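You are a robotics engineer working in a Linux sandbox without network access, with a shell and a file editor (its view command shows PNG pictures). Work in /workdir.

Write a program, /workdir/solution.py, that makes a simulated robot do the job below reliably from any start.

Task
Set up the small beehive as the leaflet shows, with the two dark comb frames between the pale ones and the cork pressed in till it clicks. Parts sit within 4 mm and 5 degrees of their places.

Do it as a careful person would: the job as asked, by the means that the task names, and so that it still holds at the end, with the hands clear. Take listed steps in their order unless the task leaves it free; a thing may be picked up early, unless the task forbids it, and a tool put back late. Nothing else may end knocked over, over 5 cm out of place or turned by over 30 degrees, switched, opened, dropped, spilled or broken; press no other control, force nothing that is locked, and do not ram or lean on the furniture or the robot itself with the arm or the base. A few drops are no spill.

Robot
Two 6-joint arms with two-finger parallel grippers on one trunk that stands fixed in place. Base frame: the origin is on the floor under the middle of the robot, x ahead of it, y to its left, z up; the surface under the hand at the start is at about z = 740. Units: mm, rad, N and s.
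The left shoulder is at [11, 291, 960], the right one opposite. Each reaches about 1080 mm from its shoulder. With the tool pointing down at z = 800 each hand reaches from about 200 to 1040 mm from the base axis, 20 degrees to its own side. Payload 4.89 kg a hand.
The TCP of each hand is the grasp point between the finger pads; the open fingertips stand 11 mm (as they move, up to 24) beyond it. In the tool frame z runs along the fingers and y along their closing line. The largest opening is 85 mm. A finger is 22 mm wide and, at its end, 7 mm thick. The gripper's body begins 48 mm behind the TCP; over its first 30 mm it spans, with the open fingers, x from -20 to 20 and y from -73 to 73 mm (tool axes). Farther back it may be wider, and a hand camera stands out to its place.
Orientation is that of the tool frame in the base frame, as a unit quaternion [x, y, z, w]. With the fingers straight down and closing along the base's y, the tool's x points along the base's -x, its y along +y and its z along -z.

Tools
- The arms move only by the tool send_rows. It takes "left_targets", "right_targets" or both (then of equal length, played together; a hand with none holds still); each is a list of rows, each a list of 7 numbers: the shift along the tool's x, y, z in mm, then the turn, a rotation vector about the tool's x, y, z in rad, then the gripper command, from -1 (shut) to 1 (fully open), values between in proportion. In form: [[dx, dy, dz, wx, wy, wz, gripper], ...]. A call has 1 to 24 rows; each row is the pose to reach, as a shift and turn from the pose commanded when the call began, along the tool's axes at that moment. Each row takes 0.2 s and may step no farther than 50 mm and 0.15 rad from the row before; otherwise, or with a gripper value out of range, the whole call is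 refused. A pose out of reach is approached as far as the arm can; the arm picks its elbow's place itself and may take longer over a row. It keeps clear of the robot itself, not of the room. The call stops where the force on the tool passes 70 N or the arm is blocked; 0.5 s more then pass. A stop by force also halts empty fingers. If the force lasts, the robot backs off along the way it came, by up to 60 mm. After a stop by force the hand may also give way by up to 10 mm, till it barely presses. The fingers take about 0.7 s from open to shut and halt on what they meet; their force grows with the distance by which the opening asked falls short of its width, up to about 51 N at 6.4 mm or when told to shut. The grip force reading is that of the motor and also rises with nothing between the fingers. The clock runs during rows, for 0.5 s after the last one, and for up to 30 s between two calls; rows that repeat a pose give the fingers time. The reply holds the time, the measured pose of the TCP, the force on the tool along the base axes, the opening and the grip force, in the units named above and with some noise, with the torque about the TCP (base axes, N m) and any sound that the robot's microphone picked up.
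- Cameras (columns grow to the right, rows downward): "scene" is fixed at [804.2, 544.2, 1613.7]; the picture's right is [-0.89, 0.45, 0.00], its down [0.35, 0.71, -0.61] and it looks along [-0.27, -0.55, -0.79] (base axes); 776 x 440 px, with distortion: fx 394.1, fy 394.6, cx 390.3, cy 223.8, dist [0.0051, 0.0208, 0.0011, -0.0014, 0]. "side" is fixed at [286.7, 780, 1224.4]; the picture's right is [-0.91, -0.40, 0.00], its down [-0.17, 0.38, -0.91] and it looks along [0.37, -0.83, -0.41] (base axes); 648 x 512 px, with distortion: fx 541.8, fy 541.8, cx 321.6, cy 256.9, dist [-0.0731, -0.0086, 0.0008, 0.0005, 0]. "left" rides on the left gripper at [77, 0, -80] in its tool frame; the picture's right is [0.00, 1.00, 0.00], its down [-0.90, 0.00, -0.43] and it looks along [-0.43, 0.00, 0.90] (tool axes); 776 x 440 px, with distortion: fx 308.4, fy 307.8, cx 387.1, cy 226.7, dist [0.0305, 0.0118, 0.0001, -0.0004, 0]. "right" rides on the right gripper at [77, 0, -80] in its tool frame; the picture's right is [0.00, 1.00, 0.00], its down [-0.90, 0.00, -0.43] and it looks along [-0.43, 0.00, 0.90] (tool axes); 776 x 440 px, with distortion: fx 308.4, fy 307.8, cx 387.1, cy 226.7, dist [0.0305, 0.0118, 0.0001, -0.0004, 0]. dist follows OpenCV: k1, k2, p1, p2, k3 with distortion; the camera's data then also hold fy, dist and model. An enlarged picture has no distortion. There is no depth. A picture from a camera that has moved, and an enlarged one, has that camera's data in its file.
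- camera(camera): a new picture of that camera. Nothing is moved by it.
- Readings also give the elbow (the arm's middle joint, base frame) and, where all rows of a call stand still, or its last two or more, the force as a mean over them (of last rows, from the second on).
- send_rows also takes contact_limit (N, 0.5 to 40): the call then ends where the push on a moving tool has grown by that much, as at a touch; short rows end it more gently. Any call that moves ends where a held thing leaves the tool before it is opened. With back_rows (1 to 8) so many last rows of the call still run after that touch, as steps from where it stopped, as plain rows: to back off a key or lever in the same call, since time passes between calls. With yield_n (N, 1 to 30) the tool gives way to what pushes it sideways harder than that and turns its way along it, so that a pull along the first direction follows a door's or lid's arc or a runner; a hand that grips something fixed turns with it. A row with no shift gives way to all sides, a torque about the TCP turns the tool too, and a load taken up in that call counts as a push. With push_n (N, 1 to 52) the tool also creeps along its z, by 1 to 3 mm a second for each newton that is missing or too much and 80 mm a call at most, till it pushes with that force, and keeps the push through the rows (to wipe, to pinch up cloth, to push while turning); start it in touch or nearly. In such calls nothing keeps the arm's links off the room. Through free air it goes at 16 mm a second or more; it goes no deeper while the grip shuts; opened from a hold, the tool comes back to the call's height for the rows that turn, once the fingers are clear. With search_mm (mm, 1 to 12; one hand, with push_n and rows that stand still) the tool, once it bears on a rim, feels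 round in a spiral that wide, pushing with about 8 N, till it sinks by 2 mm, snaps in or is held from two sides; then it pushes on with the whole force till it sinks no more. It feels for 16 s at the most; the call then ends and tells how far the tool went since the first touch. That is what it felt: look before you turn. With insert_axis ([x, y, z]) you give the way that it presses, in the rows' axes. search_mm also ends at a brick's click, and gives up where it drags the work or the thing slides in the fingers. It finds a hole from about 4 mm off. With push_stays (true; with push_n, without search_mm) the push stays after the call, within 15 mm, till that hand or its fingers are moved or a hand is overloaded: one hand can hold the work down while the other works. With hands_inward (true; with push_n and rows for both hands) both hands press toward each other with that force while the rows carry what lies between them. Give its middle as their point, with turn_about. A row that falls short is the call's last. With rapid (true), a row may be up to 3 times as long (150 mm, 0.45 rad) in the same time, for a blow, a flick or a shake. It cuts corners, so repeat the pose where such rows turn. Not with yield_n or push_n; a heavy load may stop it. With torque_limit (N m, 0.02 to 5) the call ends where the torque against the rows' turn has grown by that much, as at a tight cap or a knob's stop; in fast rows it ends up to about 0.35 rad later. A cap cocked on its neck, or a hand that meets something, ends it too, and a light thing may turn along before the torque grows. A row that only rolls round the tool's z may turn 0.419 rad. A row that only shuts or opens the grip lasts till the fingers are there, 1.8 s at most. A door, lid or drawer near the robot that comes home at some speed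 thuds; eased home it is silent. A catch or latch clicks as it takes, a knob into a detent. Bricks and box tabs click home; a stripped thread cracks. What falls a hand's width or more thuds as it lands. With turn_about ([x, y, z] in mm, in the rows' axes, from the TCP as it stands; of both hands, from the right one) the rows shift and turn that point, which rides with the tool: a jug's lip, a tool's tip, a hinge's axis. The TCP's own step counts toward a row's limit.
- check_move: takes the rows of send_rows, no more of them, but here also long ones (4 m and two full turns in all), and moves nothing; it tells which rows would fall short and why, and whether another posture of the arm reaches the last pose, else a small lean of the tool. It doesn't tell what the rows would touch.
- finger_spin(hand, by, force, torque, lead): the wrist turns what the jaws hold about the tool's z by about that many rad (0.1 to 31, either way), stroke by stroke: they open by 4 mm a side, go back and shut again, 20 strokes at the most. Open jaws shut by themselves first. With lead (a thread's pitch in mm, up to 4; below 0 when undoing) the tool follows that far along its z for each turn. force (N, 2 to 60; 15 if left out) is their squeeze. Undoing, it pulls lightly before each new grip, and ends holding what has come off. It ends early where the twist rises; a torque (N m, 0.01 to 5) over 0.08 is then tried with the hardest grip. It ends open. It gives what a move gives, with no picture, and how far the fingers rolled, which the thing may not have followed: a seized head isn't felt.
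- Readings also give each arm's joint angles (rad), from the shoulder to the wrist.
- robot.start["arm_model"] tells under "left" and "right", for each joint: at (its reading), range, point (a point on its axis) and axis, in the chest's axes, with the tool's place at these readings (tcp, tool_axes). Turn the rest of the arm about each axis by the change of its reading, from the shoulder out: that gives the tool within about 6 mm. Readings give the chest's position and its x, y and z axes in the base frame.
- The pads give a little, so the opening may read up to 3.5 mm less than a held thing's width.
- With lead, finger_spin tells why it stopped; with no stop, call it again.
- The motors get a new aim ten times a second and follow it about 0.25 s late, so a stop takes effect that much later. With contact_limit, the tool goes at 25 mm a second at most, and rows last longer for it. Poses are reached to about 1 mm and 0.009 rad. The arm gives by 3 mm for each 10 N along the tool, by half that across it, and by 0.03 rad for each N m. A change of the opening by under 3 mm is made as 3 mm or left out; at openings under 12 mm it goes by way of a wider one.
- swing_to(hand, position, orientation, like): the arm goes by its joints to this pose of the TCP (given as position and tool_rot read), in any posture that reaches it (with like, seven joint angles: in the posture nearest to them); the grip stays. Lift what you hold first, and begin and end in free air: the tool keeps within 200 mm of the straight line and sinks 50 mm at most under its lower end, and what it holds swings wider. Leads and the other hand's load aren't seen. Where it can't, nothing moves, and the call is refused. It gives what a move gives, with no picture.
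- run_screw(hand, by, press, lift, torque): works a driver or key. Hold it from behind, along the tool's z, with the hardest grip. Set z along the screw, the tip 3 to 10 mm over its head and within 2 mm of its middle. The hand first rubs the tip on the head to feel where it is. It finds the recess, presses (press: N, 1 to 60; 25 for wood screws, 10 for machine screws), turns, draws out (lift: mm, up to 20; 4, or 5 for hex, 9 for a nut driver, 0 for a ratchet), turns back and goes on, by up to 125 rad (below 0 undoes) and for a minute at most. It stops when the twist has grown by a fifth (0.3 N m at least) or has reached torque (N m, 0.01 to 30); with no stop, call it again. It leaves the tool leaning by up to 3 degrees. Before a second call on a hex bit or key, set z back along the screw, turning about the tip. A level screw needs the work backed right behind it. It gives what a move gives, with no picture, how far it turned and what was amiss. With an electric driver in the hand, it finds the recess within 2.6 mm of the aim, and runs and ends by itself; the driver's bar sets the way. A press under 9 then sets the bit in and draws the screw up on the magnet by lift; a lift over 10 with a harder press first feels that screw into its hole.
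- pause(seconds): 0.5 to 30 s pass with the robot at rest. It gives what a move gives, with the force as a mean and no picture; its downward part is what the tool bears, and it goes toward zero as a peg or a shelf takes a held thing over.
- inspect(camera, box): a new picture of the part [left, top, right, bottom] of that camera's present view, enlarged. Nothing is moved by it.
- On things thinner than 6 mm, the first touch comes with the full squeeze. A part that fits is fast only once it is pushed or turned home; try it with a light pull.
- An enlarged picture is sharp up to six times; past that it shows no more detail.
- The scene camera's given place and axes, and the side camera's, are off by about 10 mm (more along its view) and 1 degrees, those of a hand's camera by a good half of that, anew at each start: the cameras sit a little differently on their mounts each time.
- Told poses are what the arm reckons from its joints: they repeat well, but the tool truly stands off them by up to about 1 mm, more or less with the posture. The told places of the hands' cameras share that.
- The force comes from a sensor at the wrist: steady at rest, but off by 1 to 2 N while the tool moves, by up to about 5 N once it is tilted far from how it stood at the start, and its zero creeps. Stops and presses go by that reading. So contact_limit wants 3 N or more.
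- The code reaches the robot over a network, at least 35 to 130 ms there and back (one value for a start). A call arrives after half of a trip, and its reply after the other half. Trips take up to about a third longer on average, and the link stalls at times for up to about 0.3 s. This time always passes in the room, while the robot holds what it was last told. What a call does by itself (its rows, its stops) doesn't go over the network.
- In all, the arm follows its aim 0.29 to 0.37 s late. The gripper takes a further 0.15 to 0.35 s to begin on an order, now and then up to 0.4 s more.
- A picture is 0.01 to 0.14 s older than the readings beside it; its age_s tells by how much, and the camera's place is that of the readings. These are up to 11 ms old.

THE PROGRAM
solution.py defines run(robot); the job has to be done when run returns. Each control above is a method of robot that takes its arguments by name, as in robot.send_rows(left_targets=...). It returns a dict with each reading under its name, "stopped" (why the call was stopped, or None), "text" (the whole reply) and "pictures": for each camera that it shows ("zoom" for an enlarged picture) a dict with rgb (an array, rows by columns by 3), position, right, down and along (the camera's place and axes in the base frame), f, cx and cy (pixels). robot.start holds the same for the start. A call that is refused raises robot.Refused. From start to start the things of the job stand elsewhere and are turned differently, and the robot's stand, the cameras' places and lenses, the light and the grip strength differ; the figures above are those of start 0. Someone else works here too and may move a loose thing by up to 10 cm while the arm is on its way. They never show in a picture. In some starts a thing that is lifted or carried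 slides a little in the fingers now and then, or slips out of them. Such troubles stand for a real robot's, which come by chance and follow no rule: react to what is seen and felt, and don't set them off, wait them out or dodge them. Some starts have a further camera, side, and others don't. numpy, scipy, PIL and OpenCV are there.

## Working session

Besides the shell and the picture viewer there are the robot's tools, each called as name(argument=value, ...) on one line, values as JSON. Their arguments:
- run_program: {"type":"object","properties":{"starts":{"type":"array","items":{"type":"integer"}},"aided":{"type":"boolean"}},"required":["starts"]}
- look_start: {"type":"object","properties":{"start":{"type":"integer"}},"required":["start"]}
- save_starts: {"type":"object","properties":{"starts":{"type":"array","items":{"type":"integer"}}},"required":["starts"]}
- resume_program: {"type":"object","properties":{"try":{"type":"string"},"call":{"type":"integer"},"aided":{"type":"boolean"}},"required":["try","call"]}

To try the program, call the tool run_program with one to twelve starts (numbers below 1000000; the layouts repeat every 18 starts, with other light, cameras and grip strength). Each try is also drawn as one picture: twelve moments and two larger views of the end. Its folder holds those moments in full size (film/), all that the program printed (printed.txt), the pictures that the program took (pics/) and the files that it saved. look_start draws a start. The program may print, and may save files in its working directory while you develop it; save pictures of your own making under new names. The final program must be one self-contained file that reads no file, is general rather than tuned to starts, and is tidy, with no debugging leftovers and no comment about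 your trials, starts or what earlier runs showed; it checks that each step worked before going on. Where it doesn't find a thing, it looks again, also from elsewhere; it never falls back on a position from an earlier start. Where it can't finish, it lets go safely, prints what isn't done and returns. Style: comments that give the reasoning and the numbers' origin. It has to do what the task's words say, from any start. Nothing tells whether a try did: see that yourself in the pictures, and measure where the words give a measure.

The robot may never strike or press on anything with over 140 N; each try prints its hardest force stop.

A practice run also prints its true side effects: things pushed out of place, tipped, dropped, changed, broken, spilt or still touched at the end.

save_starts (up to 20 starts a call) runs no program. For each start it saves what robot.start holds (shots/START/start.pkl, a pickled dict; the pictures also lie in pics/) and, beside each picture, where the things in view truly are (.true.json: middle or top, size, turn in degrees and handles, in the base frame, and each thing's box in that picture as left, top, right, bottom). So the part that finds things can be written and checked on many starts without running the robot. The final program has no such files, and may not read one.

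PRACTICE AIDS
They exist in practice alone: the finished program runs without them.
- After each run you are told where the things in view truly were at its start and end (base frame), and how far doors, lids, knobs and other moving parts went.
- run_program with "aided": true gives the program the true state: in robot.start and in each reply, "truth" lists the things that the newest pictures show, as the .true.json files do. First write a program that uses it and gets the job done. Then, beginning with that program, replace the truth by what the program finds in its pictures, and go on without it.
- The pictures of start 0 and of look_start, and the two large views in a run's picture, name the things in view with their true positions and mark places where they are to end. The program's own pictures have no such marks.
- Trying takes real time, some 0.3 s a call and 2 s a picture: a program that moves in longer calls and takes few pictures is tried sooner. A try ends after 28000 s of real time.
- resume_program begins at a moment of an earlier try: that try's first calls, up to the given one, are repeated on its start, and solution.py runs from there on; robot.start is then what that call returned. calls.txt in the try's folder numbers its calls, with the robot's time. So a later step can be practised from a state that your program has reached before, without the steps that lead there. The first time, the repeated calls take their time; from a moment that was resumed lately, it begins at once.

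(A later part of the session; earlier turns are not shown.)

```bash
cd /workdir && cat src/00_head* src/10_geometry* src/20_models*
```

```text
"""Set up the small beehive as its leaflet shows.

The order is the leaflet's: the pale frames into the outer notches, the dark ones between them,
the feeder into its bay, the gate down its guides, the crown board, the cork, the roof.

The parts fit with about 1 mm of play, while the hand cameras are told only to about 6 mm. So
each hand first calibrates its camera on the hive box. From then on every place comes from
fitting a model of the part to the edges in a fresh picture: before each grasp, in the fingers,
before each placing, and once more after letting go.
"""

from copy import copy
from functools import lru_cache
from itertools import chain, islice, permutations, product

import cv2
import numpy as np
from numpy.linalg import inv, norm
from scipy.spatial import ConvexHull
from scipy.spatial.transform import Rotation

# ---------------------------------------------------------------------------
# Geometry. A pose is a 4 x 4 matrix; lengths are in mm, angles in rad.
# ---------------------------------------------------------------------------

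DEG = np.pi / 180
UP = np.array([0.0, 0.0, 1.0])


def shift(x=0.0, y=0.0, z=0.0):
    pose = np.eye(4)
    pose[:3, 3] = x, y, z
    return pose


def turn(x=0.0, y=0.0, z=0.0):
    """The pose that turns by this rotation vector."""
    pose = np.eye(4)
    pose[:3, :3] = cv2.Rodrigues(np.array([x, y, z], float))[0]
    return pose


def rotvec(pose):
    return Rotation.from_matrix(pose[:3, :3]).as_rotvec()


def place(pose, points):
    return np.asarray(points, float) @ pose[:3, :3].T + pose[:3, 3]


def heading(pose):
    return np.arctan2(pose[1, 0], pose[0, 0])


def gap(a, b):
    """How far two poses lie apart: (mm, rad)."""
    between = inv(a) @ b
    return norm(between[:3, 3]), norm(rotvec(between))


class Solid:
    """A convex piece of one colour. Its edges are used for fitting only if it is `traced`."""

    def __init__(self, corners, colour=None, traced=True):
        self.corners = np.array(corners, float)
        self.colour, self.traced = colour, traced and colour is not None
        hull = ConvexHull(self.corners)
        self.planes = np.unique(hull.equations.round(5), axis=0)
        self.edges = []
        for i, others in enumerate(hull.neighbors):
            for j in others[others > i]:
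                normals = hull.equations[[i, j], :3]
                if normals[0] @ normals[1] < 0.9999:
                    ends = np.intersect1d(hull.simplices[i], hull.simplices[j])
                    self.edges.append((*self.corners[ends], *normals))

    def distance(self, points):
        """Signed distance: exact before a face, a little short before an edge."""
        return (points @ self.planes[:, :3].T + self.planes[:, 3]).max(-1)

    def hides(self, points, eye):
        """Which of the points lie behind this piece for the eye."""
        outside = points @ self.planes[:, :3].T + self.planes[:, 3] + 0.05
        rate = (eye - points) @ self.planes[:, :3].T
        crossing = -outside / np.where(abs(rate) < 1e-9, 1e-9, rate)
        enter = np.where(rate < 0, crossing, 0).max(1).clip(0)
        leave = np.where(rate >= 0, crossing, 1).min(1).clip(None, 1)
        return enter < leave


def block(xs, ys, zs, colour=None, traced=True):
    """A cuboid; a single number stands for that half size about zero."""
    spans = [(-s, s) if np.isscalar(s) else s for s in (xs, ys, zs)]
    return Solid(list(product(*spans)), colour, traced)


def rounded(xs, ys, zs, radius, colour):
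    """A cuboid with rounded edges."""
    ball = np.array([d / norm(d) for d in np.array(list(product((-1, 0, 1), repeat=3))) if d.any()])
    core = np.array(list(product(*[(low + radius, high - radius) for low, high in (xs, ys, zs)])))
    return Solid((core[:, None] + radius * ball).reshape(-1, 3), colour)


def lathed(profile, colour=None, traced=True):
    """A round piece about the z axis, through these (radius, z)."""
    angles = np.arange(32) * np.pi / 16
    return Solid([(r * np.cos(a), r * np.sin(a), z) for a in angles for r, z in profile],
                 colour, traced)


def drum(radius, zs, colour=None, traced=True):
    return lathed([(radius, z) for z in zs], colour, traced)


class Model:
    """A rigid thing made of convex pieces, with points spread along its edges.

    A short edge gets up to `least` points, so that a bar's ends count beside its long sides.
    `decals` are thin pieces that stand for holes and openings when the thing is drawn.
    """

    def __init__(self, solids, spacing, decals=(), least=1):
        self.solids, self.decals = solids, list(decals)
        self.corners = np.vstack([s.corners for s in solids])
        self.low, self.high = self.corners.min(0), self.corners.max(0)
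        self.middle = (self.low + self.high) / 2
        self.radius = norm(self.corners - self.middle, axis=1).max()
        rows, colours = [], []
        for solid in solids + self.decals:
            for a, b, n1, n2 in solid.edges if solid.traced else ():
                count = max(int(norm(b - a) / spacing), min(least, int(norm(b - a) / 1.2) + 1))
                for t in (np.arange(count) + 0.5) / count:
                    rows.append((a + t * (b - a), (b - a) / norm(b - a), n1, n2))
                    colours.append(solid.colour)
        rows = np.array(rows).reshape(-1, 4, 3)
        # Where another piece carries on flush with a face, there is no edge to be seen.
        points, n1, n2 = rows[:, 0], rows[:, 2], rows[:, 3]
        real = ((self.distance(points + 0.3 * n1 - 0.1 * n2) > 0)
                & (self.distance(points + 0.3 * n2 - 0.1 * n1) > 0))
        self.points, self.tangents, self.n1, self.n2 = rows[real].transpose(1, 0, 2)
        self.colours = np.array(colours)[real]

    def distance(self, points):
        return np.min([s.distance(points) for s in self.solids], axis=0)

    def hides(self, points, eye):
        return np.any([s.hides(points, eye) for s in self.solids], axis=0)

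    def visible(self, eye):
        """(edge points in sight, which of them lie on the outline of their piece)."""
        sight = (eye - self.points) / norm(eye - self.points, axis=1, keepdims=True)
        facing1, facing2 = (self.n1 * sight).sum(1), (self.n2 * sight).sum(1)
        outline = (facing1 > 0) != (facing2 > 0)
        # Beside a face seen at a grazing angle, a crease can't be told from the outline.
        crease = (np.minimum(facing1, facing2) > 0.2) & ((self.n1 * self.n2).sum(1) < 0.9)
        index = np.flatnonzero(outline | crease)
        index = index[~self.hides(self.points[index], eye)]
        return index, outline[index]


# ---------------------------------------------------------------------------
# The things. Sizes were measured by triangulation in hand camera pictures. Each thing's
# origin is under its middle, z up. Pieces are listed from the bottom up, as they are drawn.
# ---------------------------------------------------------------------------

TABLE_Z = 740.0

# Hive box: x runs toward the feeder bay, the entrance is on the -y side.
RIM_Z, LEDGE_Z, NOTCH_Z, FLOOR_Z = 124.0, 116.0, 100.0, 12.0
NOTCH_X = (-79.0, -43.0, -7.0, 29.0)
BAY_X, GUIDES_X, WALL_Y, GUIDES_TOP_Z = 74.0, -43.0, -79.0, 70.0


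def box_model():
    pieces = [block(105, 73, (0, FLOOR_Z)), block((-83, -3), (-105, WALL_Y), (0, FLOOR_Z), 'white')]
    for xs in ((-71, -59), (-27, -15)):
        pieces.append(block(xs, (-87.5, -84), (FLOOR_Z, GUIDES_TOP_Z), 'white'))
    for xs in ((-71, -63.5), (-22.5, -15)):
        pieces.append(block(xs, (-84, WALL_Y), (FLOOR_Z, GUIDES_TOP_Z), 'white', False))
    for side in (-1, 1):
        pieces.append(block(111, sorted((73 * side, 79 * side)), (0, RIM_Z), 'blue'))
        pieces.append(block(sorted((105 * side, 111 * side)), 73, (0, RIM_Z), 'blue'))
        pieces.append(block(sorted((97 * side, 105 * side)), 73, (0, LEDGE_Z)))
        pieces.append(block(97, sorted((65 * side, 73 * side)), (0, NOTCH_Z)))
        teeth = np.r_[-97, np.add.outer(NOTCH_X, (-12, 12)).ravel(), 97].reshape(-1, 2)
        pieces += [block(xs, sorted((65 * side, 73 * side)), (NOTCH_Z, LEDGE_Z)) for xs in teeth]
    opening = block(105, 73, (RIM_Z - 0.1, RIM_Z), 'other', False)
    return Model(pieces, 6, [opening])


def frame_model(colour, comb=None):
    """A 22 x 144 x 12 top bar along y, with 80 mm of frame hanging under it. While it hangs,
    only the bar is in sight; the rest is traced if the comb's colour is given."""
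    pieces = [block(8, 59, (0, 80), colour if comb else 'other', bool(comb)),
              block(11, 72, (80, 92), colour)]
    return Model(pieces, 3, [block(8.1, 53, (6, 80), comb, False)] if comb else [], least=16)


def feeder_model():
    """An open 44 x 127 x 100 trough with a 12 mm bar across it. Its 3 mm walls are rounded
    above and below, draw in by 1.4 mm toward the foot, and meet in corners of 4 mm radius."""
    arc = [(np.cos(a), np.sin(a)) for a in np.linspace(0, np.pi / 2, 5)]
    section = [(-4.5, 0)] + [(2.5 * c - 3.9, 2.5 - 2.5 * s) for c, s in arc]
    section += [(side * (1.1 + c / 2) - 1.6, 99.5 + s / 2) for c, s in arc for side in (-1, 1)]
    pieces = [block(19, 60, (0, 3), 'green', False), block(19, 6, (60, 99), 'green')]
    for side in (-1, 1):
        walls = [[(side * (22 + out), y, z) for out, z in section for y in (-59.5, 59.5)],
                 [(x, side * (63.5 + out), z) for out, z in section for x in (-18, 18)]]
        walls += [[(side * (18 + out + 4 * c), end * (59.5 + out + 4 * s), z) for c, s in arc
                   for out, z in ((-1.4, 1), (0, 99))] for end in (-1, 1)]
        for corners in walls:
            wall = Solid(corners, 'green')
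            # Only its long, rounded edges are real; the others are where it joins the next.
            wall.edges = [(a, b, n1, n2) for a, b, n1, n2 in wall.edges
                          if norm(b - a) > 30 and n1 @ n2 > 0.85]
            pieces.append(wall)
    return Model(pieces, 3)


def gate_model():
    """A 40 x 4 x 88 plate, its back at y = 0, with a knob at the top and two air slits."""
    plate = Solid([(side * x, y, z) for side in (-1, 1) for y in (-4, 0)
                   for x, z in ((17, 0), (20, 3), (20, 88))], 'yellow')
    slits = [block(12, (-4, 0), (z - 2, z + 2), 'other', False) for z in (10, 17)]
    return Model([rounded((-11, 11), (-22.3, -2), (68.5, 88), 2, 'yellow'), plate], 2, slits)


def roof_model():
    slopes = [Solid([(x, side * y, z - depth) for x in (-125, 125) for depth in (0, 3)
                     for y, z in ((0, 71), (97, 25.5))], 'red') for side in (-1, 1)]
    skirt = Solid([(x, y, z) for x in (-119, 119)
                   for y, z in ((-87, 0), (87, 0), (-87, 26), (87, 26), (0, 67))], 'white')
    return Model([skirt, *slopes, block(80, 9, (67, 92), 'white')], 5, least=14)


def leaflet_model():
    """The card leans back from its lower edge, which is its x axis. Only its foot is searched
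    for, as its top is seen against the white wall or not at all."""
    foot, rest = (Solid([(x, 190 * t + dy, 265 * t) for x in (-210, 210) for dy in (0, 2)
                         for t in span], colour, colour == 'white')
                  for span, colour in (((0, 0.15), 'white'), ((0.15, 1), 'any')))
    card = Model([rest, foot], 8)
    card.middle = foot.corners.mean(0)
    return card


BOX = box_model()
PALE_FRAME, DARK_FRAME = frame_model('wood'), frame_model('brown')
FALLEN = {PALE_FRAME: frame_model('wood', 'yellow'), DARK_FRAME: frame_model('brown', 'comb')}
FEEDER, GATE, ROOF = feeder_model(), gate_model(), roof_model()
BOARD = Model([block(104, 72, (0, 8), 'wood'), drum(22, (8, 24), 'white')], 4,
              [drum(13.4, (23.9, 24), 'other', False)])
CORK = Model([lathed([(12.5, 0), (13, 2), (13, 12.5)], 'wood'),
              lathed([(17, 12.5), (17, 24), (15.3, 26)], 'wood')], 2)
STAND = Model([block(25, 40, (0, 35), 'wood')], 4, [block(2.5, 21, (34.9, 35), 'other', False)])
# The rack's x runs across the frames; they hang 12 mm above the table.
RACK = Model([block(118, 84, (0, 6)), block(96, (-80, -64), (0, 102)),
              block(96, (64, 80), (0, 102))], 10)
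RACK_HANG_Z, RACK_PITCH = 12.0, 50.0
LEAFLET = leaflet_model()


def fingertips(opening):
    """How far the fingertips stand beyond the TCP: 11 mm when open and 24 when shut, as
    the fingers swing on 57.5 mm links that stand 37 mm out when open."""
    return 11 + np.sqrt(57.5 ** 2 - (37 - (85 - opening) / 2) ** 2) - 44


@lru_cache(maxsize=None)
def hand_model(opening):
    """The gripper in its tool frame, at an opening in whole mm, without the camera."""
    half, tip = opening / 2, fingertips(opening)
    pieces = [block(30, 43, (-100, -62)), drum(42, (-200, -100))]
    for side in (-1, 1):
        finger = [(half, tip), (half + 7, tip), (half + 12, tip - 14), (half + 13, tip - 38),
                  (half, tip - 38)]
        knuckle = [(half + 2, tip - 24), (half + 9, tip - 24), (half + 30, tip - 47),
                   (half + 31, tip - 55), (half + 5, tip - 50)]
        links = [(half + 6, tip - 48), (half + 31, tip - 55), (62 + opening / 12, -88), (8, -80)]
        for outline, width in ((finger, 11), (knuckle, 14), (links, 20)):
            pieces.append(Solid([(x, side * y, z) for x in (-width, width) for y, z in outline]))
    return Model(pieces, 10)


CAMERA_BODY = block((40, 108), 28, (-122, -68))


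@lru_cache(maxsize=None)
def whole_hand(opening):
    """The gripper with its camera, for reckoning clearances."""
    return Model(hand_model(opening).solids + [CAMERA_BODY], 10)


@lru_cache(maxsize=None)
def hand_points(opening):
    return surface_points(whole_hand(opening).solids)


def surface_points(solids, spacing=12):
    points = np.vstack([np.linspace(a, b, int(norm(b - a) / spacing) + 2)
                        for solid in solids for a, b, _, _ in solid.edges])
    return points[np.unique((points / 4).round(), axis=0, return_index=True)[1]]
```

```bash
cd /workdir && cat src/30_vision* src/35_hunt*
```

```text
# ---------------------------------------------------------------------------
# Vision: colours give the rough place of a thing, its edges the exact one.
# ---------------------------------------------------------------------------

# Ranges of log(R/G), log(B/G) and log(brightness), each less that of the green table top,
# which takes out a camera's colour cast and gain. The second green is the feeder where it
# mirrors wood, the second yellow the gate in a glare.
COLOURS = {
    'blue': [((-0.45, 0.07), (0.22, 0.70), (-1.0, 2.0))],
    'red': [((0.80, 3.00), (-0.20, 0.70), (-1.0, 2.0))],
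    'green': [((-2.00, -0.24), (-1.20, -0.05), (-1.3, 2.0)),
              ((-0.24, 0.05), (-0.60, -0.22), (-0.6, 0.6))],
    'yellow': [((0.08, 0.54), (-3.00, -0.50), (-0.6, 2.0)),
               ((0.08, 0.32), (-0.50, -0.16), (0.5, 2.0))],
    'wood': [((0.18, 0.52), (-0.45, 0.10), (-0.25, 2.0))],
    'brown': [((0.50, 0.88), (-0.42, 0.06), (-0.7, 0.65))],
    'comb': [((0.50, 1.00), (-1.30, -0.42), (-0.9, 0.65))],
    'white': [((0.03, 0.28), (0.11, 0.34), (0.25, 2.0))],
    'table': [((-0.09, 0.09), (-0.09, 0.09), (-0.6, 0.6))],
}


def log_colours(rgb):
    logs = np.log(cv2.GaussianBlur(rgb.astype(np.float32), (0, 0), 0.9) + 4)
    return np.dstack([logs[..., 0] - logs[..., 1], logs[..., 2] - logs[..., 1], logs.max(2)])


def table_colour(rgb):
    """The table's colour in a wide view: the median of all that is dull green."""
    logs = log_colours(rgb)
    green = cv2.inRange(logs, (-0.5, -0.55, np.log(40)), (-0.03, -0.05, 6)) > 0
    return np.median(logs[green], axis=0) if green.any() else np.array([-0.15, -0.24, 4.6])


class View:
    """An undistorted picture. `mount` corrects the told place of its camera; `near` lists
    the grippers that block its sight, as (model, pose)."""

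    def __init__(self, picture, mount, table, near=()):
        self.told = shift(*picture['position'])
        axes = np.array([picture['right'], picture['down'], picture['along']]).T
        self.told[:3, :3] = Rotation.from_matrix(axes).as_matrix()
        self.pose = self.told @ mount
        self.f, self.centre = picture['f'], np.array([picture['cx'], picture['cy']])
        self.near = list(near)
        rgb = picture['rgb']
        self.size = np.array(rgb.shape[1::-1])
        smooth = cv2.GaussianBlur(rgb.astype(np.float32) / 255, (0, 0), 0.8)
        self.lab = cv2.cvtColor(smooth, cv2.COLOR_RGB2Lab)
        self.logs = log_colours(rgb) - table.astype(np.float32)
        self.masks = {}

    @property
    def eye(self):
        return self.pose[:3, 3]

    def mask(self, colour):
        if colour not in self.masks:
            inside = [cv2.inRange(self.logs, *zip(*ranges)) for ranges in COLOURS[colour]]
            self.masks[colour] = np.any(inside, axis=0).astype(np.float32)
        return self.masks[colour]

    def project(self, points, pose=None):
        pose = self.pose if pose is None else pose
        local = (points - pose[:3, 3]) @ pose[:3, :3]
        return local[..., :2] / np.maximum(local[..., 2:], 5) * self.f + self.centre

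    def onto_level(self, pixels, z):
        """The points at height z that these pixels show."""
        rays = np.c_[(pixels - self.centre) / self.f, np.ones(len(pixels))] @ self.pose[:3, :3].T
        return self.eye + rays * ((z - self.eye[2]) / np.minimum(rays[:, 2], -0.05))[:, None]

    def shows(self, model, pose, others):
        """(the model's edge points that are in the picture and not hidden, which of them lie on
        its outline, how many points its whole outline has)."""
        index, outline = model.visible(place(inv(pose), self.eye))
        points = place(pose, model.points[index])
        pixels = self.project(points)
        keep = ((pixels > 5) & (pixels < self.size - 6)).all(1)
        for other, at in [*self.near, *others]:
            back = inv(at)
            keep[keep] = ~other.hides(place(back, points[keep]), place(back, self.eye))
        return index[keep], outline[keep], int(outline.sum())

    def open_sight(self):
        """1 where no gripper is in the way."""
        free = np.ones(self.size[::-1], np.uint8)
        for model, pose in self.near:
            for solid in model.solids:
                corners = place(pose, solid.corners)
                if ((corners - self.eye) @ self.pose[:3, 2]).min() > 5:
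                    paint(free, self.project(corners), 0)
        return cv2.erode(free, np.ones((7, 7), np.uint8)).astype(np.float32)


def paint(image, pixels, value):
    outline = cv2.convexHull((pixels.clip(-2e4, 2e4) * 16).astype(np.int32))
    cv2.fillConvexPoly(image, outline, value, shift=4)


def sample(image, pixels):
    pixels = pixels.astype(np.float32)
    return cv2.remap(image, pixels[..., 0], pixels[..., 1], cv2.INTER_LINEAR,
                     borderMode=cv2.BORDER_REPLICATE)


class Edges:
    """The picture's edges that lie within `reach` pixels of a model's, as drawn at `pose`.

    A rough search takes only outlines that have the right colour inside and another outside.
    """

    def __init__(self, view, model, pose, reach, others=(), rough=False):
        self.view = view
        index, outline, self.whole = view.shows(model, pose, others)
        if rough:
            index, outline = index[outline], outline[outline]
        points = place(pose, model.points[index])
        pixels = view.project(points)
        self.expected = int(outline.sum())
        if not len(index):
            self.points, self.outline, self.colours = points, outline, model.colours[index]
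            self.pixels = self.normals = pixels
            return

        along = view.project(points + model.tangents[index] @ pose[:3, :3].T * 0.1) - pixels
        along /= norm(along, axis=1, keepdims=True) + 1e-12
        across = along[:, ::-1] * [-1, 1]
        outward = (model.n1 + model.n2)[index] @ pose[:3, :3].T
        outward = view.project(points + outward * 0.1) - pixels
        across *= np.where((across * outward).sum(1) < 0, -1, 1)[:, None]

        steps = np.arange(-reach - 1, reach + 1.01, 0.5)
        lines = pixels[:, None] + steps[:, None] * across[:, None]
        profile = np.mean([sample(view.lab, lines + k * along[:, None]) for k in (-2, 0, 2)], 0)
        contrast = norm(profile[:, 2:] - profile[:, :-2], axis=2)
        steps, lines = steps[2:-2], lines[:, 2:-2]
        before, peak, after = contrast[:, :-2], contrast[:, 1:-1], contrast[:, 2:]
        inside, outside = np.zeros_like(peak), np.zeros_like(peak)
        for colour in set(model.colours[index]):
            own = model.colours[index] == colour
            mask, step = view.mask(colour), across[own][:, None]
            inside[own] = np.maximum(sample(mask, lines[own] - 1.5 * step),
                                     sample(mask, lines[own] - 3.5 * step))
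            outside[own] = sample(mask, lines[own] + 3.5 * step)
        # 1.5 Lab units per pixel is well above the cameras' grain after the smoothing.
        merit = np.sqrt(peak) * ((peak > before) & (peak >= after) & (peak > 1.5) & (inside > 0.4))
        merit *= np.exp(-(steps / reach) ** 2) * (1 - outside if rough else 1)
        rows, best = np.arange(len(index)), merit.argmax(1)
        a, b, c = before[rows, best], peak[rows, best], after[rows, best]
        offset = steps[best] + 0.25 * (a - c) / np.minimum(a - 2 * b + c, -1e-6)
        found = merit[rows, best] > 0.3
        self.points, self.outline = model.points[index][found], outline[found]
        self.colours, self.normals = model.colours[index][found], across[found]
        self.pixels = pixels[found] + offset[found, None] * self.normals

    def misfit(self, pose, camera=None):
        drawn = self.view.project(place(pose, self.points), camera)
        return ((drawn - self.pixels) * self.normals).sum(1)


def solve(misfit, start, sigma, scale):
    """Robust Gauss-Newton for pixel misfits, with a prior of `sigma` about zero.

    Neighbouring edge points err alike, so all of them count as 40 at most, of 0.3 px each.
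    """
    x = np.array(start, float)
    for _ in range(4):
        r = misfit(x)
        if not len(r):
            break
        slope = np.array([misfit(x + step) - r for step in np.diag(sigma) * 1e-4]).T * 1e4
        weight = min(1, 40 / len(r)) / 0.3 ** 2 / (1 + (r / scale) ** 2)
        normal = slope.T @ (slope * weight[:, None]) + np.eye(len(x))
        x -= sigma * np.linalg.solve(normal, slope.T @ (weight * r) + x / sigma)
    return x


def motion(x):
    return shift(*x[:3]) @ turn(*x[3:])


def about_middle(model, pose, change):
    """`pose`, changed along the base's axes about the thing's middle."""
    middle = place(pose, model.middle)
    return shift(*middle) @ change @ shift(*-middle) @ pose


# How freely a fit may move a thing (mm and rad). One that stands on the table keeps its
# height but for the arm's own error of about 1 mm.
STANDING = np.array([50, 50, 0.5, 0.002, 0.002, 0.5])
NEARBY = np.array([1.5, 1.5, 1.5, 0.02, 0.02, 0.02])
FREE = np.array([30, 30, 30, 0.3, 0.3, 0.3])


class Fit:
    """A model fitted to pictures, starting from a guess that is good to `reach` pixels.

    `sigma` holds along the axes of `about`; by default the base's, at the thing's middle.
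    `support` is the number of outline points found, `quality` their share of those in sight,
    and `cover` their share of the whole outline.
    """

    def __init__(self, views, model, guess, sigma, about=None, others=(), reach=10):
        about = shift(*place(guess, model.middle)) if about is None else about
        local, x = inv(about) @ guess, np.zeros(6)
        stages = [(r, True) for r in (24, 16, 10, 6) if r <= reach] + [(4, False), (2.5, False)]
        for radius, rough in stages:
            self.pose = about @ motion(x) @ local
            found = [Edges(view, model, self.pose, radius, others, rough) for view in views]
            x = solve(lambda x: np.concatenate([e.misfit(about @ motion(x) @ local) for e in found]),
                      x, sigma, radius / 4)
        self.pose = about @ motion(x) @ local
        self.edges = found
        self.support = sum(int((abs(e.misfit(self.pose))[e.outline] < 1.2).sum()) for e in found)
        self.quality = self.support / max(1, sum(e.expected for e in found))
        self.cover = self.support / max(1, sum(e.whole for e in found))


def colour_match(view, masks, model, pose, scale):
    """Slide the model, drawn in its colours at `pose`, over the reduced colour masks.

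    Returns how much more of each colour lies inside its patch than in a band round it (1 at
    best), and the pose at that place.
    """
    pieces = [s for s in model.solids + model.decals if s.colour]
    drawn = [view.project(place(pose, s.corners)) * scale for s in pieces]
    extent = np.vstack([pixels for piece, pixels in zip(pieces, drawn) if piece.colour != 'any'])
    low = np.floor(extent.min(0)).astype(int) - 4
    size = np.ceil(extent.max(0)).astype(int) + 5 - low
    if size.max() > 250:
        return -1, pose
    labels = np.zeros(size[::-1], np.uint8)
    names = ['other', 'any', *masks]
    for piece, pixels in zip(pieces, drawn):
        paint(labels, pixels - low, names.index(piece.colour))
    slack = int(size.max() * 0.3) + 2
    corner = low - slack
    total, weights = 0, 0
    for colour, mask in masks.items():
        patch = (labels == names.index(colour)).astype(np.float32)
        band = (cv2.dilate(patch, np.ones((7, 7), np.uint8)) - patch) * (labels != 1)
        if patch.any() and band.any():
            window = cv2.warpAffine(mask, np.float32([[1, 0, -corner[0]], [0, 1, -corner[1]]]),
                                    tuple(int(n) for n in size + 2 * slack))
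            weight = patch.sum() ** 0.25
            template = patch / patch.sum() - band / band.sum()
            total = total + weight * cv2.matchTemplate(window, template, cv2.TM_CCORR)
            weights += weight
    if not weights:
        return -1, pose
    _, score, _, at = cv2.minMaxLoc(total / weights)
    middle = place(pose, model.middle)
    moved = view.onto_level(view.project(middle)[None] + (np.array(at) - slack) / scale, middle[2])
    return score, shift(*(moved[0] - middle)) @ pose


def colour_search(view, model, attitudes, within, count=4):
    """Rough poses of the model in a picture, best first, as (score, pose).

    `attitudes` are its possible poses about the origin, `within` tells which places are allowed.
    """
    free = view.open_sight()
    colours = sorted({s.colour for s in model.solids + model.decals} & set(COLOURS))
    main = max(set(model.colours), key=list(model.colours).count)
    pixels = np.argwhere((view.mask(main) * free)[::2, ::2])[:, ::-1] * 2.0
    level = np.mean([place(a, model.middle)[2] for a in attitudes])
    points = view.onto_level(pixels, level)
    points = points[within(points)]
    if not len(points):
        return []
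    # One seed for each cell, of the thing's own size, that shows enough of its main colour.
    _, cell, number = np.unique((points[:, :2] / (model.radius * 0.9)).round(), axis=0,
                                return_inverse=True, return_counts=True)
    matches, reduced = [], {}
    for k in np.argsort(-number)[:150]:
        seed = points[cell.ravel() == k].mean(0)
        radius = model.radius * view.f / max(50, (seed - view.eye) @ view.pose[:3, 2])
        if 4 * number[k] < 0.05 * radius ** 2:
            continue
        scale = min(1, 2 ** (np.round(2 * np.log2(28 / radius)) / 2))
        if scale not in reduced:
            reduced[scale] = {c: cv2.resize(view.mask(c) * free, None, fx=scale, fy=scale,
                                            interpolation=cv2.INTER_AREA) for c in colours}
        for attitude in attitudes:
            offset = seed - place(attitude, model.middle)
            pose = shift(*offset[:2]) @ attitude
            matches.append((*colour_match(view, reduced[scale], model, pose, scale), scale))
    matches.sort(key=lambda m: -m[0])
    # The perspective changes with the place, so the best are drawn again where they landed.
    matches = [colour_match(view, reduced[scale], model, pose, scale)
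               for _, pose, scale in matches[:12 * count]]
    best = []
    for score, pose in sorted(matches, key=lambda m: -m[0]):
        repeats = any(gap(pose, p)[0] < 15 and gap(pose, p)[1] < 12 * DEG for _, p in best)
        if score > 0.2 and not repeats and within(place(pose, model.middle)[None])[0]:
            best.append((score, pose))
    return best[:count]


def spins(rest=np.eye(4), through=360, step=12):
    """A resting pose, turned about the vertical in steps, on the table."""
    return [shift(z=TABLE_Z) @ turn(z=a * DEG) @ rest for a in range(0, through, step)]


def table_top(views):
    """The part of the table that the pictures show, within the arms' reach, as a flat solid."""
    greens = [cv2.erode(view.mask('table'), np.ones((7, 7), np.uint8)) for view in views]
    points = np.vstack([view.onto_level(np.argwhere(green[::4, ::4])[:, ::-1] * 4.0, TABLE_Z)
                        for view, green in zip(views, greens)])
    points = points[(points[:, 0] > 200) & (points[:, 0] < 1150) & (abs(points[:, 1]) < 800)]
    if len(points) < 100:
        return block((200, 1150), 800, 2000)
    outline = cv2.convexHull(points[:, :2].astype(np.float32))[:, 0]
    return Solid([(x, y, z) for x, y in outline for z in (0, 2000)])


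# ---------------------------------------------------------------------------
# Finding a thing that has fallen, and may lie any way up on anything.
# ---------------------------------------------------------------------------

# What a piece with no colour of its own may look like: bare wood, a comb, the leaflet's print.
LOOKS = {None: ('wood', 'brown', 'comb'), 'other': ('wood', 'brown', 'comb', 'yellow'), 'any': COLOURS}


class Evidence:
    """For every other pixel of a picture, how much it speaks for a thing's being there: its
    colours count where the known things don't account for them, and other colours against it."""

    def __init__(self, view, colours, known, table):
        def mask(names):
            return np.max([view.mask(name)[::2, ::2] for name in names], axis=0)

        pixels = np.dstack(np.meshgrid(*[np.arange(0, n, 2.0) for n in view.size]))
        ground = view.onto_level(pixels.reshape(-1, 2), TABLE_Z).reshape(*pixels.shape[:2], 3)
        depth = (ground - view.eye) @ view.pose[:3, 2]
        rays = (ground - view.eye) / depth[..., None]
        explained = np.maximum(mask(['table']), table.distance(ground) > 0)
        for thing, pose in known:
            eye = place(inv(pose), view.eye)
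            for solid in thing.solids:
                corners, hit = place(pose, solid.corners), np.zeros(depth.shape, np.uint8)
                if ((corners - view.eye) @ view.pose[:3, 2]).min() > 5:
                    paint(hit, view.project(corners) / 2, 1)
                hit = hit > 0
                facing = solid.planes[solid.planes @ np.r_[eye, 1] > 0]
                rate = np.minimum(rays[hit] @ pose[:3, :3] @ facing[:, :3].T, -1e-3)
                entry = (-(facing @ np.r_[eye, 1]) / rate).max(1, initial=0)
                nearer = entry < depth[hit]
                hit[hit] = nearer
                depth[hit] = entry[nearer]
                explained[hit] = mask(LOOKS.get(solid.colour, [solid.colour]))[hit]
        own = np.array([mask([colour]) for colour in colours])
        merit = own * (1 - 0.9 * explained) - (1 - own) * (0.3 + 0.7 * explained)
        self.merit = np.pad(merit * view.open_sight()[::2, ::2], ((0, 0), (1, 1), (1, 1)))
        self.depth = np.pad(depth, 1)
        lens = [[view.f / 2, 0, view.centre[0] / 2 + 1.5], [0, view.f / 2, view.centre[1] / 2 + 1.5],
                [0, 0, 1]]
        self.camera, self.eye = lens @ inv(view.pose)[:3], view.eye

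    def at(self, poses, points, colours):
        """(merit, depth) of a model's points at many poses; a hidden point has no merit."""
        x, y, z = ((self.camera @ poses) @ np.c_[points, np.ones(len(points))].T).transpose(1, 0, 2)
        z = np.maximum(z, 20)
        rows, columns = self.depth.shape
        row, column = (y / z).clip(0, rows - 1).astype(int), (x / z).clip(0, columns - 1).astype(int)
        return self.merit[colours, row, column] * (z < self.depth[row, column] + 8), z

    def weigh(self, poses, points, normals, colours):
        """The merit within a convex skin's outline, for each of many poses."""
        merit, z = self.at(poses, points, colours)
        eyes = np.einsum('pij,pi->pj', poses[:, :3, :3], self.eye - poses[:, :3, 3])
        return (merit * (eyes @ normals.T - (points * normals).sum(1)).clip(0) / (z * z * z)).sum(1)


def skin(model, rng, count=240):
    """Points spread evenly over a model's convex hull, about its middle, with their normals
    and the colours of the nearest pieces."""
    hull = ConvexHull(model.corners)
    corners = hull.points[hull.simplices]
    area = norm(np.cross(corners[:, 1] - corners[:, 0], corners[:, 2] - corners[:, 0]), axis=1)
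    face = np.searchsorted(area.cumsum() / area.sum(), (np.arange(count) + 0.5) / count)
    points = np.einsum('ki,kij->kj', rng.dirichlet((1, 1, 1), count), corners[face])
    pieces = [piece for piece in model.solids + model.decals if piece.colour in COLOURS]
    nearest = np.argmin([piece.distance(points) for piece in pieces], axis=0)
    return points - model.middle, hull.equations[face, :3], [pieces[k].colour for k in nearest]


def hunt(views, model, known, table, count=6):
    """Rough poses of a thing that is seen in several pictures, best first.

    It is strewn at random over the places where its colours show in two pictures at least;
    the best throws then climb to the poses whose outlines cover those colours best.
    """
    rng = np.random.default_rng(0)
    points, normals, colours = skin(model, rng)
    names, colours = np.unique(colours, return_inverse=True)
    evidence = [Evidence(view, names, known, table) for view in views]

    def weigh(poses):
        poses[:, 2, 3] = np.maximum(poses[:, 2, 3], TABLE_Z - (poses[:, 2, :3] @ points.T).min(1))
        return sum(e.weigh(poses, points, normals, colours) for e in evidence)

    grid = np.mgrid[200:1150:9, -800:800:9, TABLE_Z + 5:TABLE_Z + 200:12].reshape(3, -1).T
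    grid = grid[table.distance(grid) < 0]
    votes = np.array([e.at(np.eye(4)[None], grid, np.bincount(colours).argmax())[0][0] for e in evidence])
    odds = votes.sum(0).clip(0) ** 2 * ((votes > 0).sum(0) > 1)
    if not odds.any():
        return []
    poses = np.tile(np.eye(4), (4000, 1, 1))
    poses[:, :3, :3] = Rotation.from_quat(rng.normal(size=(len(poses), 4))).as_matrix()
    poses[:, :3, 3] = rng.choice(grid, len(poses), p=odds / odds.sum())
    scores = weigh(poses)
    for keep, strides in ((400, np.geomspace(0.5, 0.15, 30)), (100, np.geomspace(0.25, 0.02, 90))):
        best = np.argsort(-scores)[:keep]
        poses, scores = poses[best], scores[best]
        for stride in strides:
            tries = poses.copy()
            turns = Rotation.from_rotvec(rng.normal(size=(keep, 3)) * stride).as_matrix()
            tries[:, :3, :3] = turns @ poses[:, :3, :3]
            tries[:, :3, 3] += rng.normal(size=(keep, 3)) * stride * model.radius / 2
            new = weigh(tries)
            poses[new > scores], scores = tries[new > scores], np.maximum(new, scores)
    found = []
    for pose in poses[np.argsort(-scores)]:
        if not any(gap(pose, p)[0] < 12 and abs(np.diag(inv(p) @ pose)).min() > 0.96 for p in found):
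            found.append(pose)
    # An outline hardly tells which way round a thing lies, so each pose comes with its half
    # turns, and the best one with all its quarter turns.
    guesses = []
    for rank, pose in enumerate(found[:count]):
        for twist in Rotation.create_group('D2' if rank else 'O').as_rotvec():
            guesses.append(pose @ turn(*twist) @ shift(*-model.middle))
    return guesses


def fit_anyhow(views, model, known, table):
    """The best fit of a thing that may lie any way up, or None if its colours don't show."""
    surface, rng = surface_points(model.solids), np.random.default_rng(0)

    def fit(guess):
        telling = sorted(views, key=lambda view: -len(view.shows(model, guess, known)[0])
                         / norm(view.eye - guess[:3, 3]))
        found = Fit(telling[:3], model, guess, FREE, None, known)
        misfit = np.concatenate([edges.misfit(found.pose)[edges.outline] for edges in found.edges])
        sharp = np.exp(-(misfit / 0.8) ** 2).sum() / max(1, found.support)
        # It has to touch the table or a thing, without reaching into either.
        points = place(found.pose, surface)
        least = min([points[:, 2].min() - TABLE_Z]
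                    + [thing.distance(place(inv(pose), points)).min() for thing, pose in known])
        return sharp * found.quality * found.cover ** 0.5 - np.clip(abs(least) - 1.5, 0, 6) / 30, found

    fits = [fit(guess) for guess in hunt(views, model, known, table)]
    if not fits:
        return None
    # A fit easily settles on an edge next to the right one, so the best is shaken and tried again.
    for shake in rng.normal(size=(16, 6)) * [4, 4, 4, 0.08, 0.08, 0.08]:
        best = max(fits, key=lambda rated: rated[0])[1]
        fits.append(fit(about_middle(model, best.pose, motion(shake))))
    return max(fits, key=lambda rated: rated[0])[1]
```

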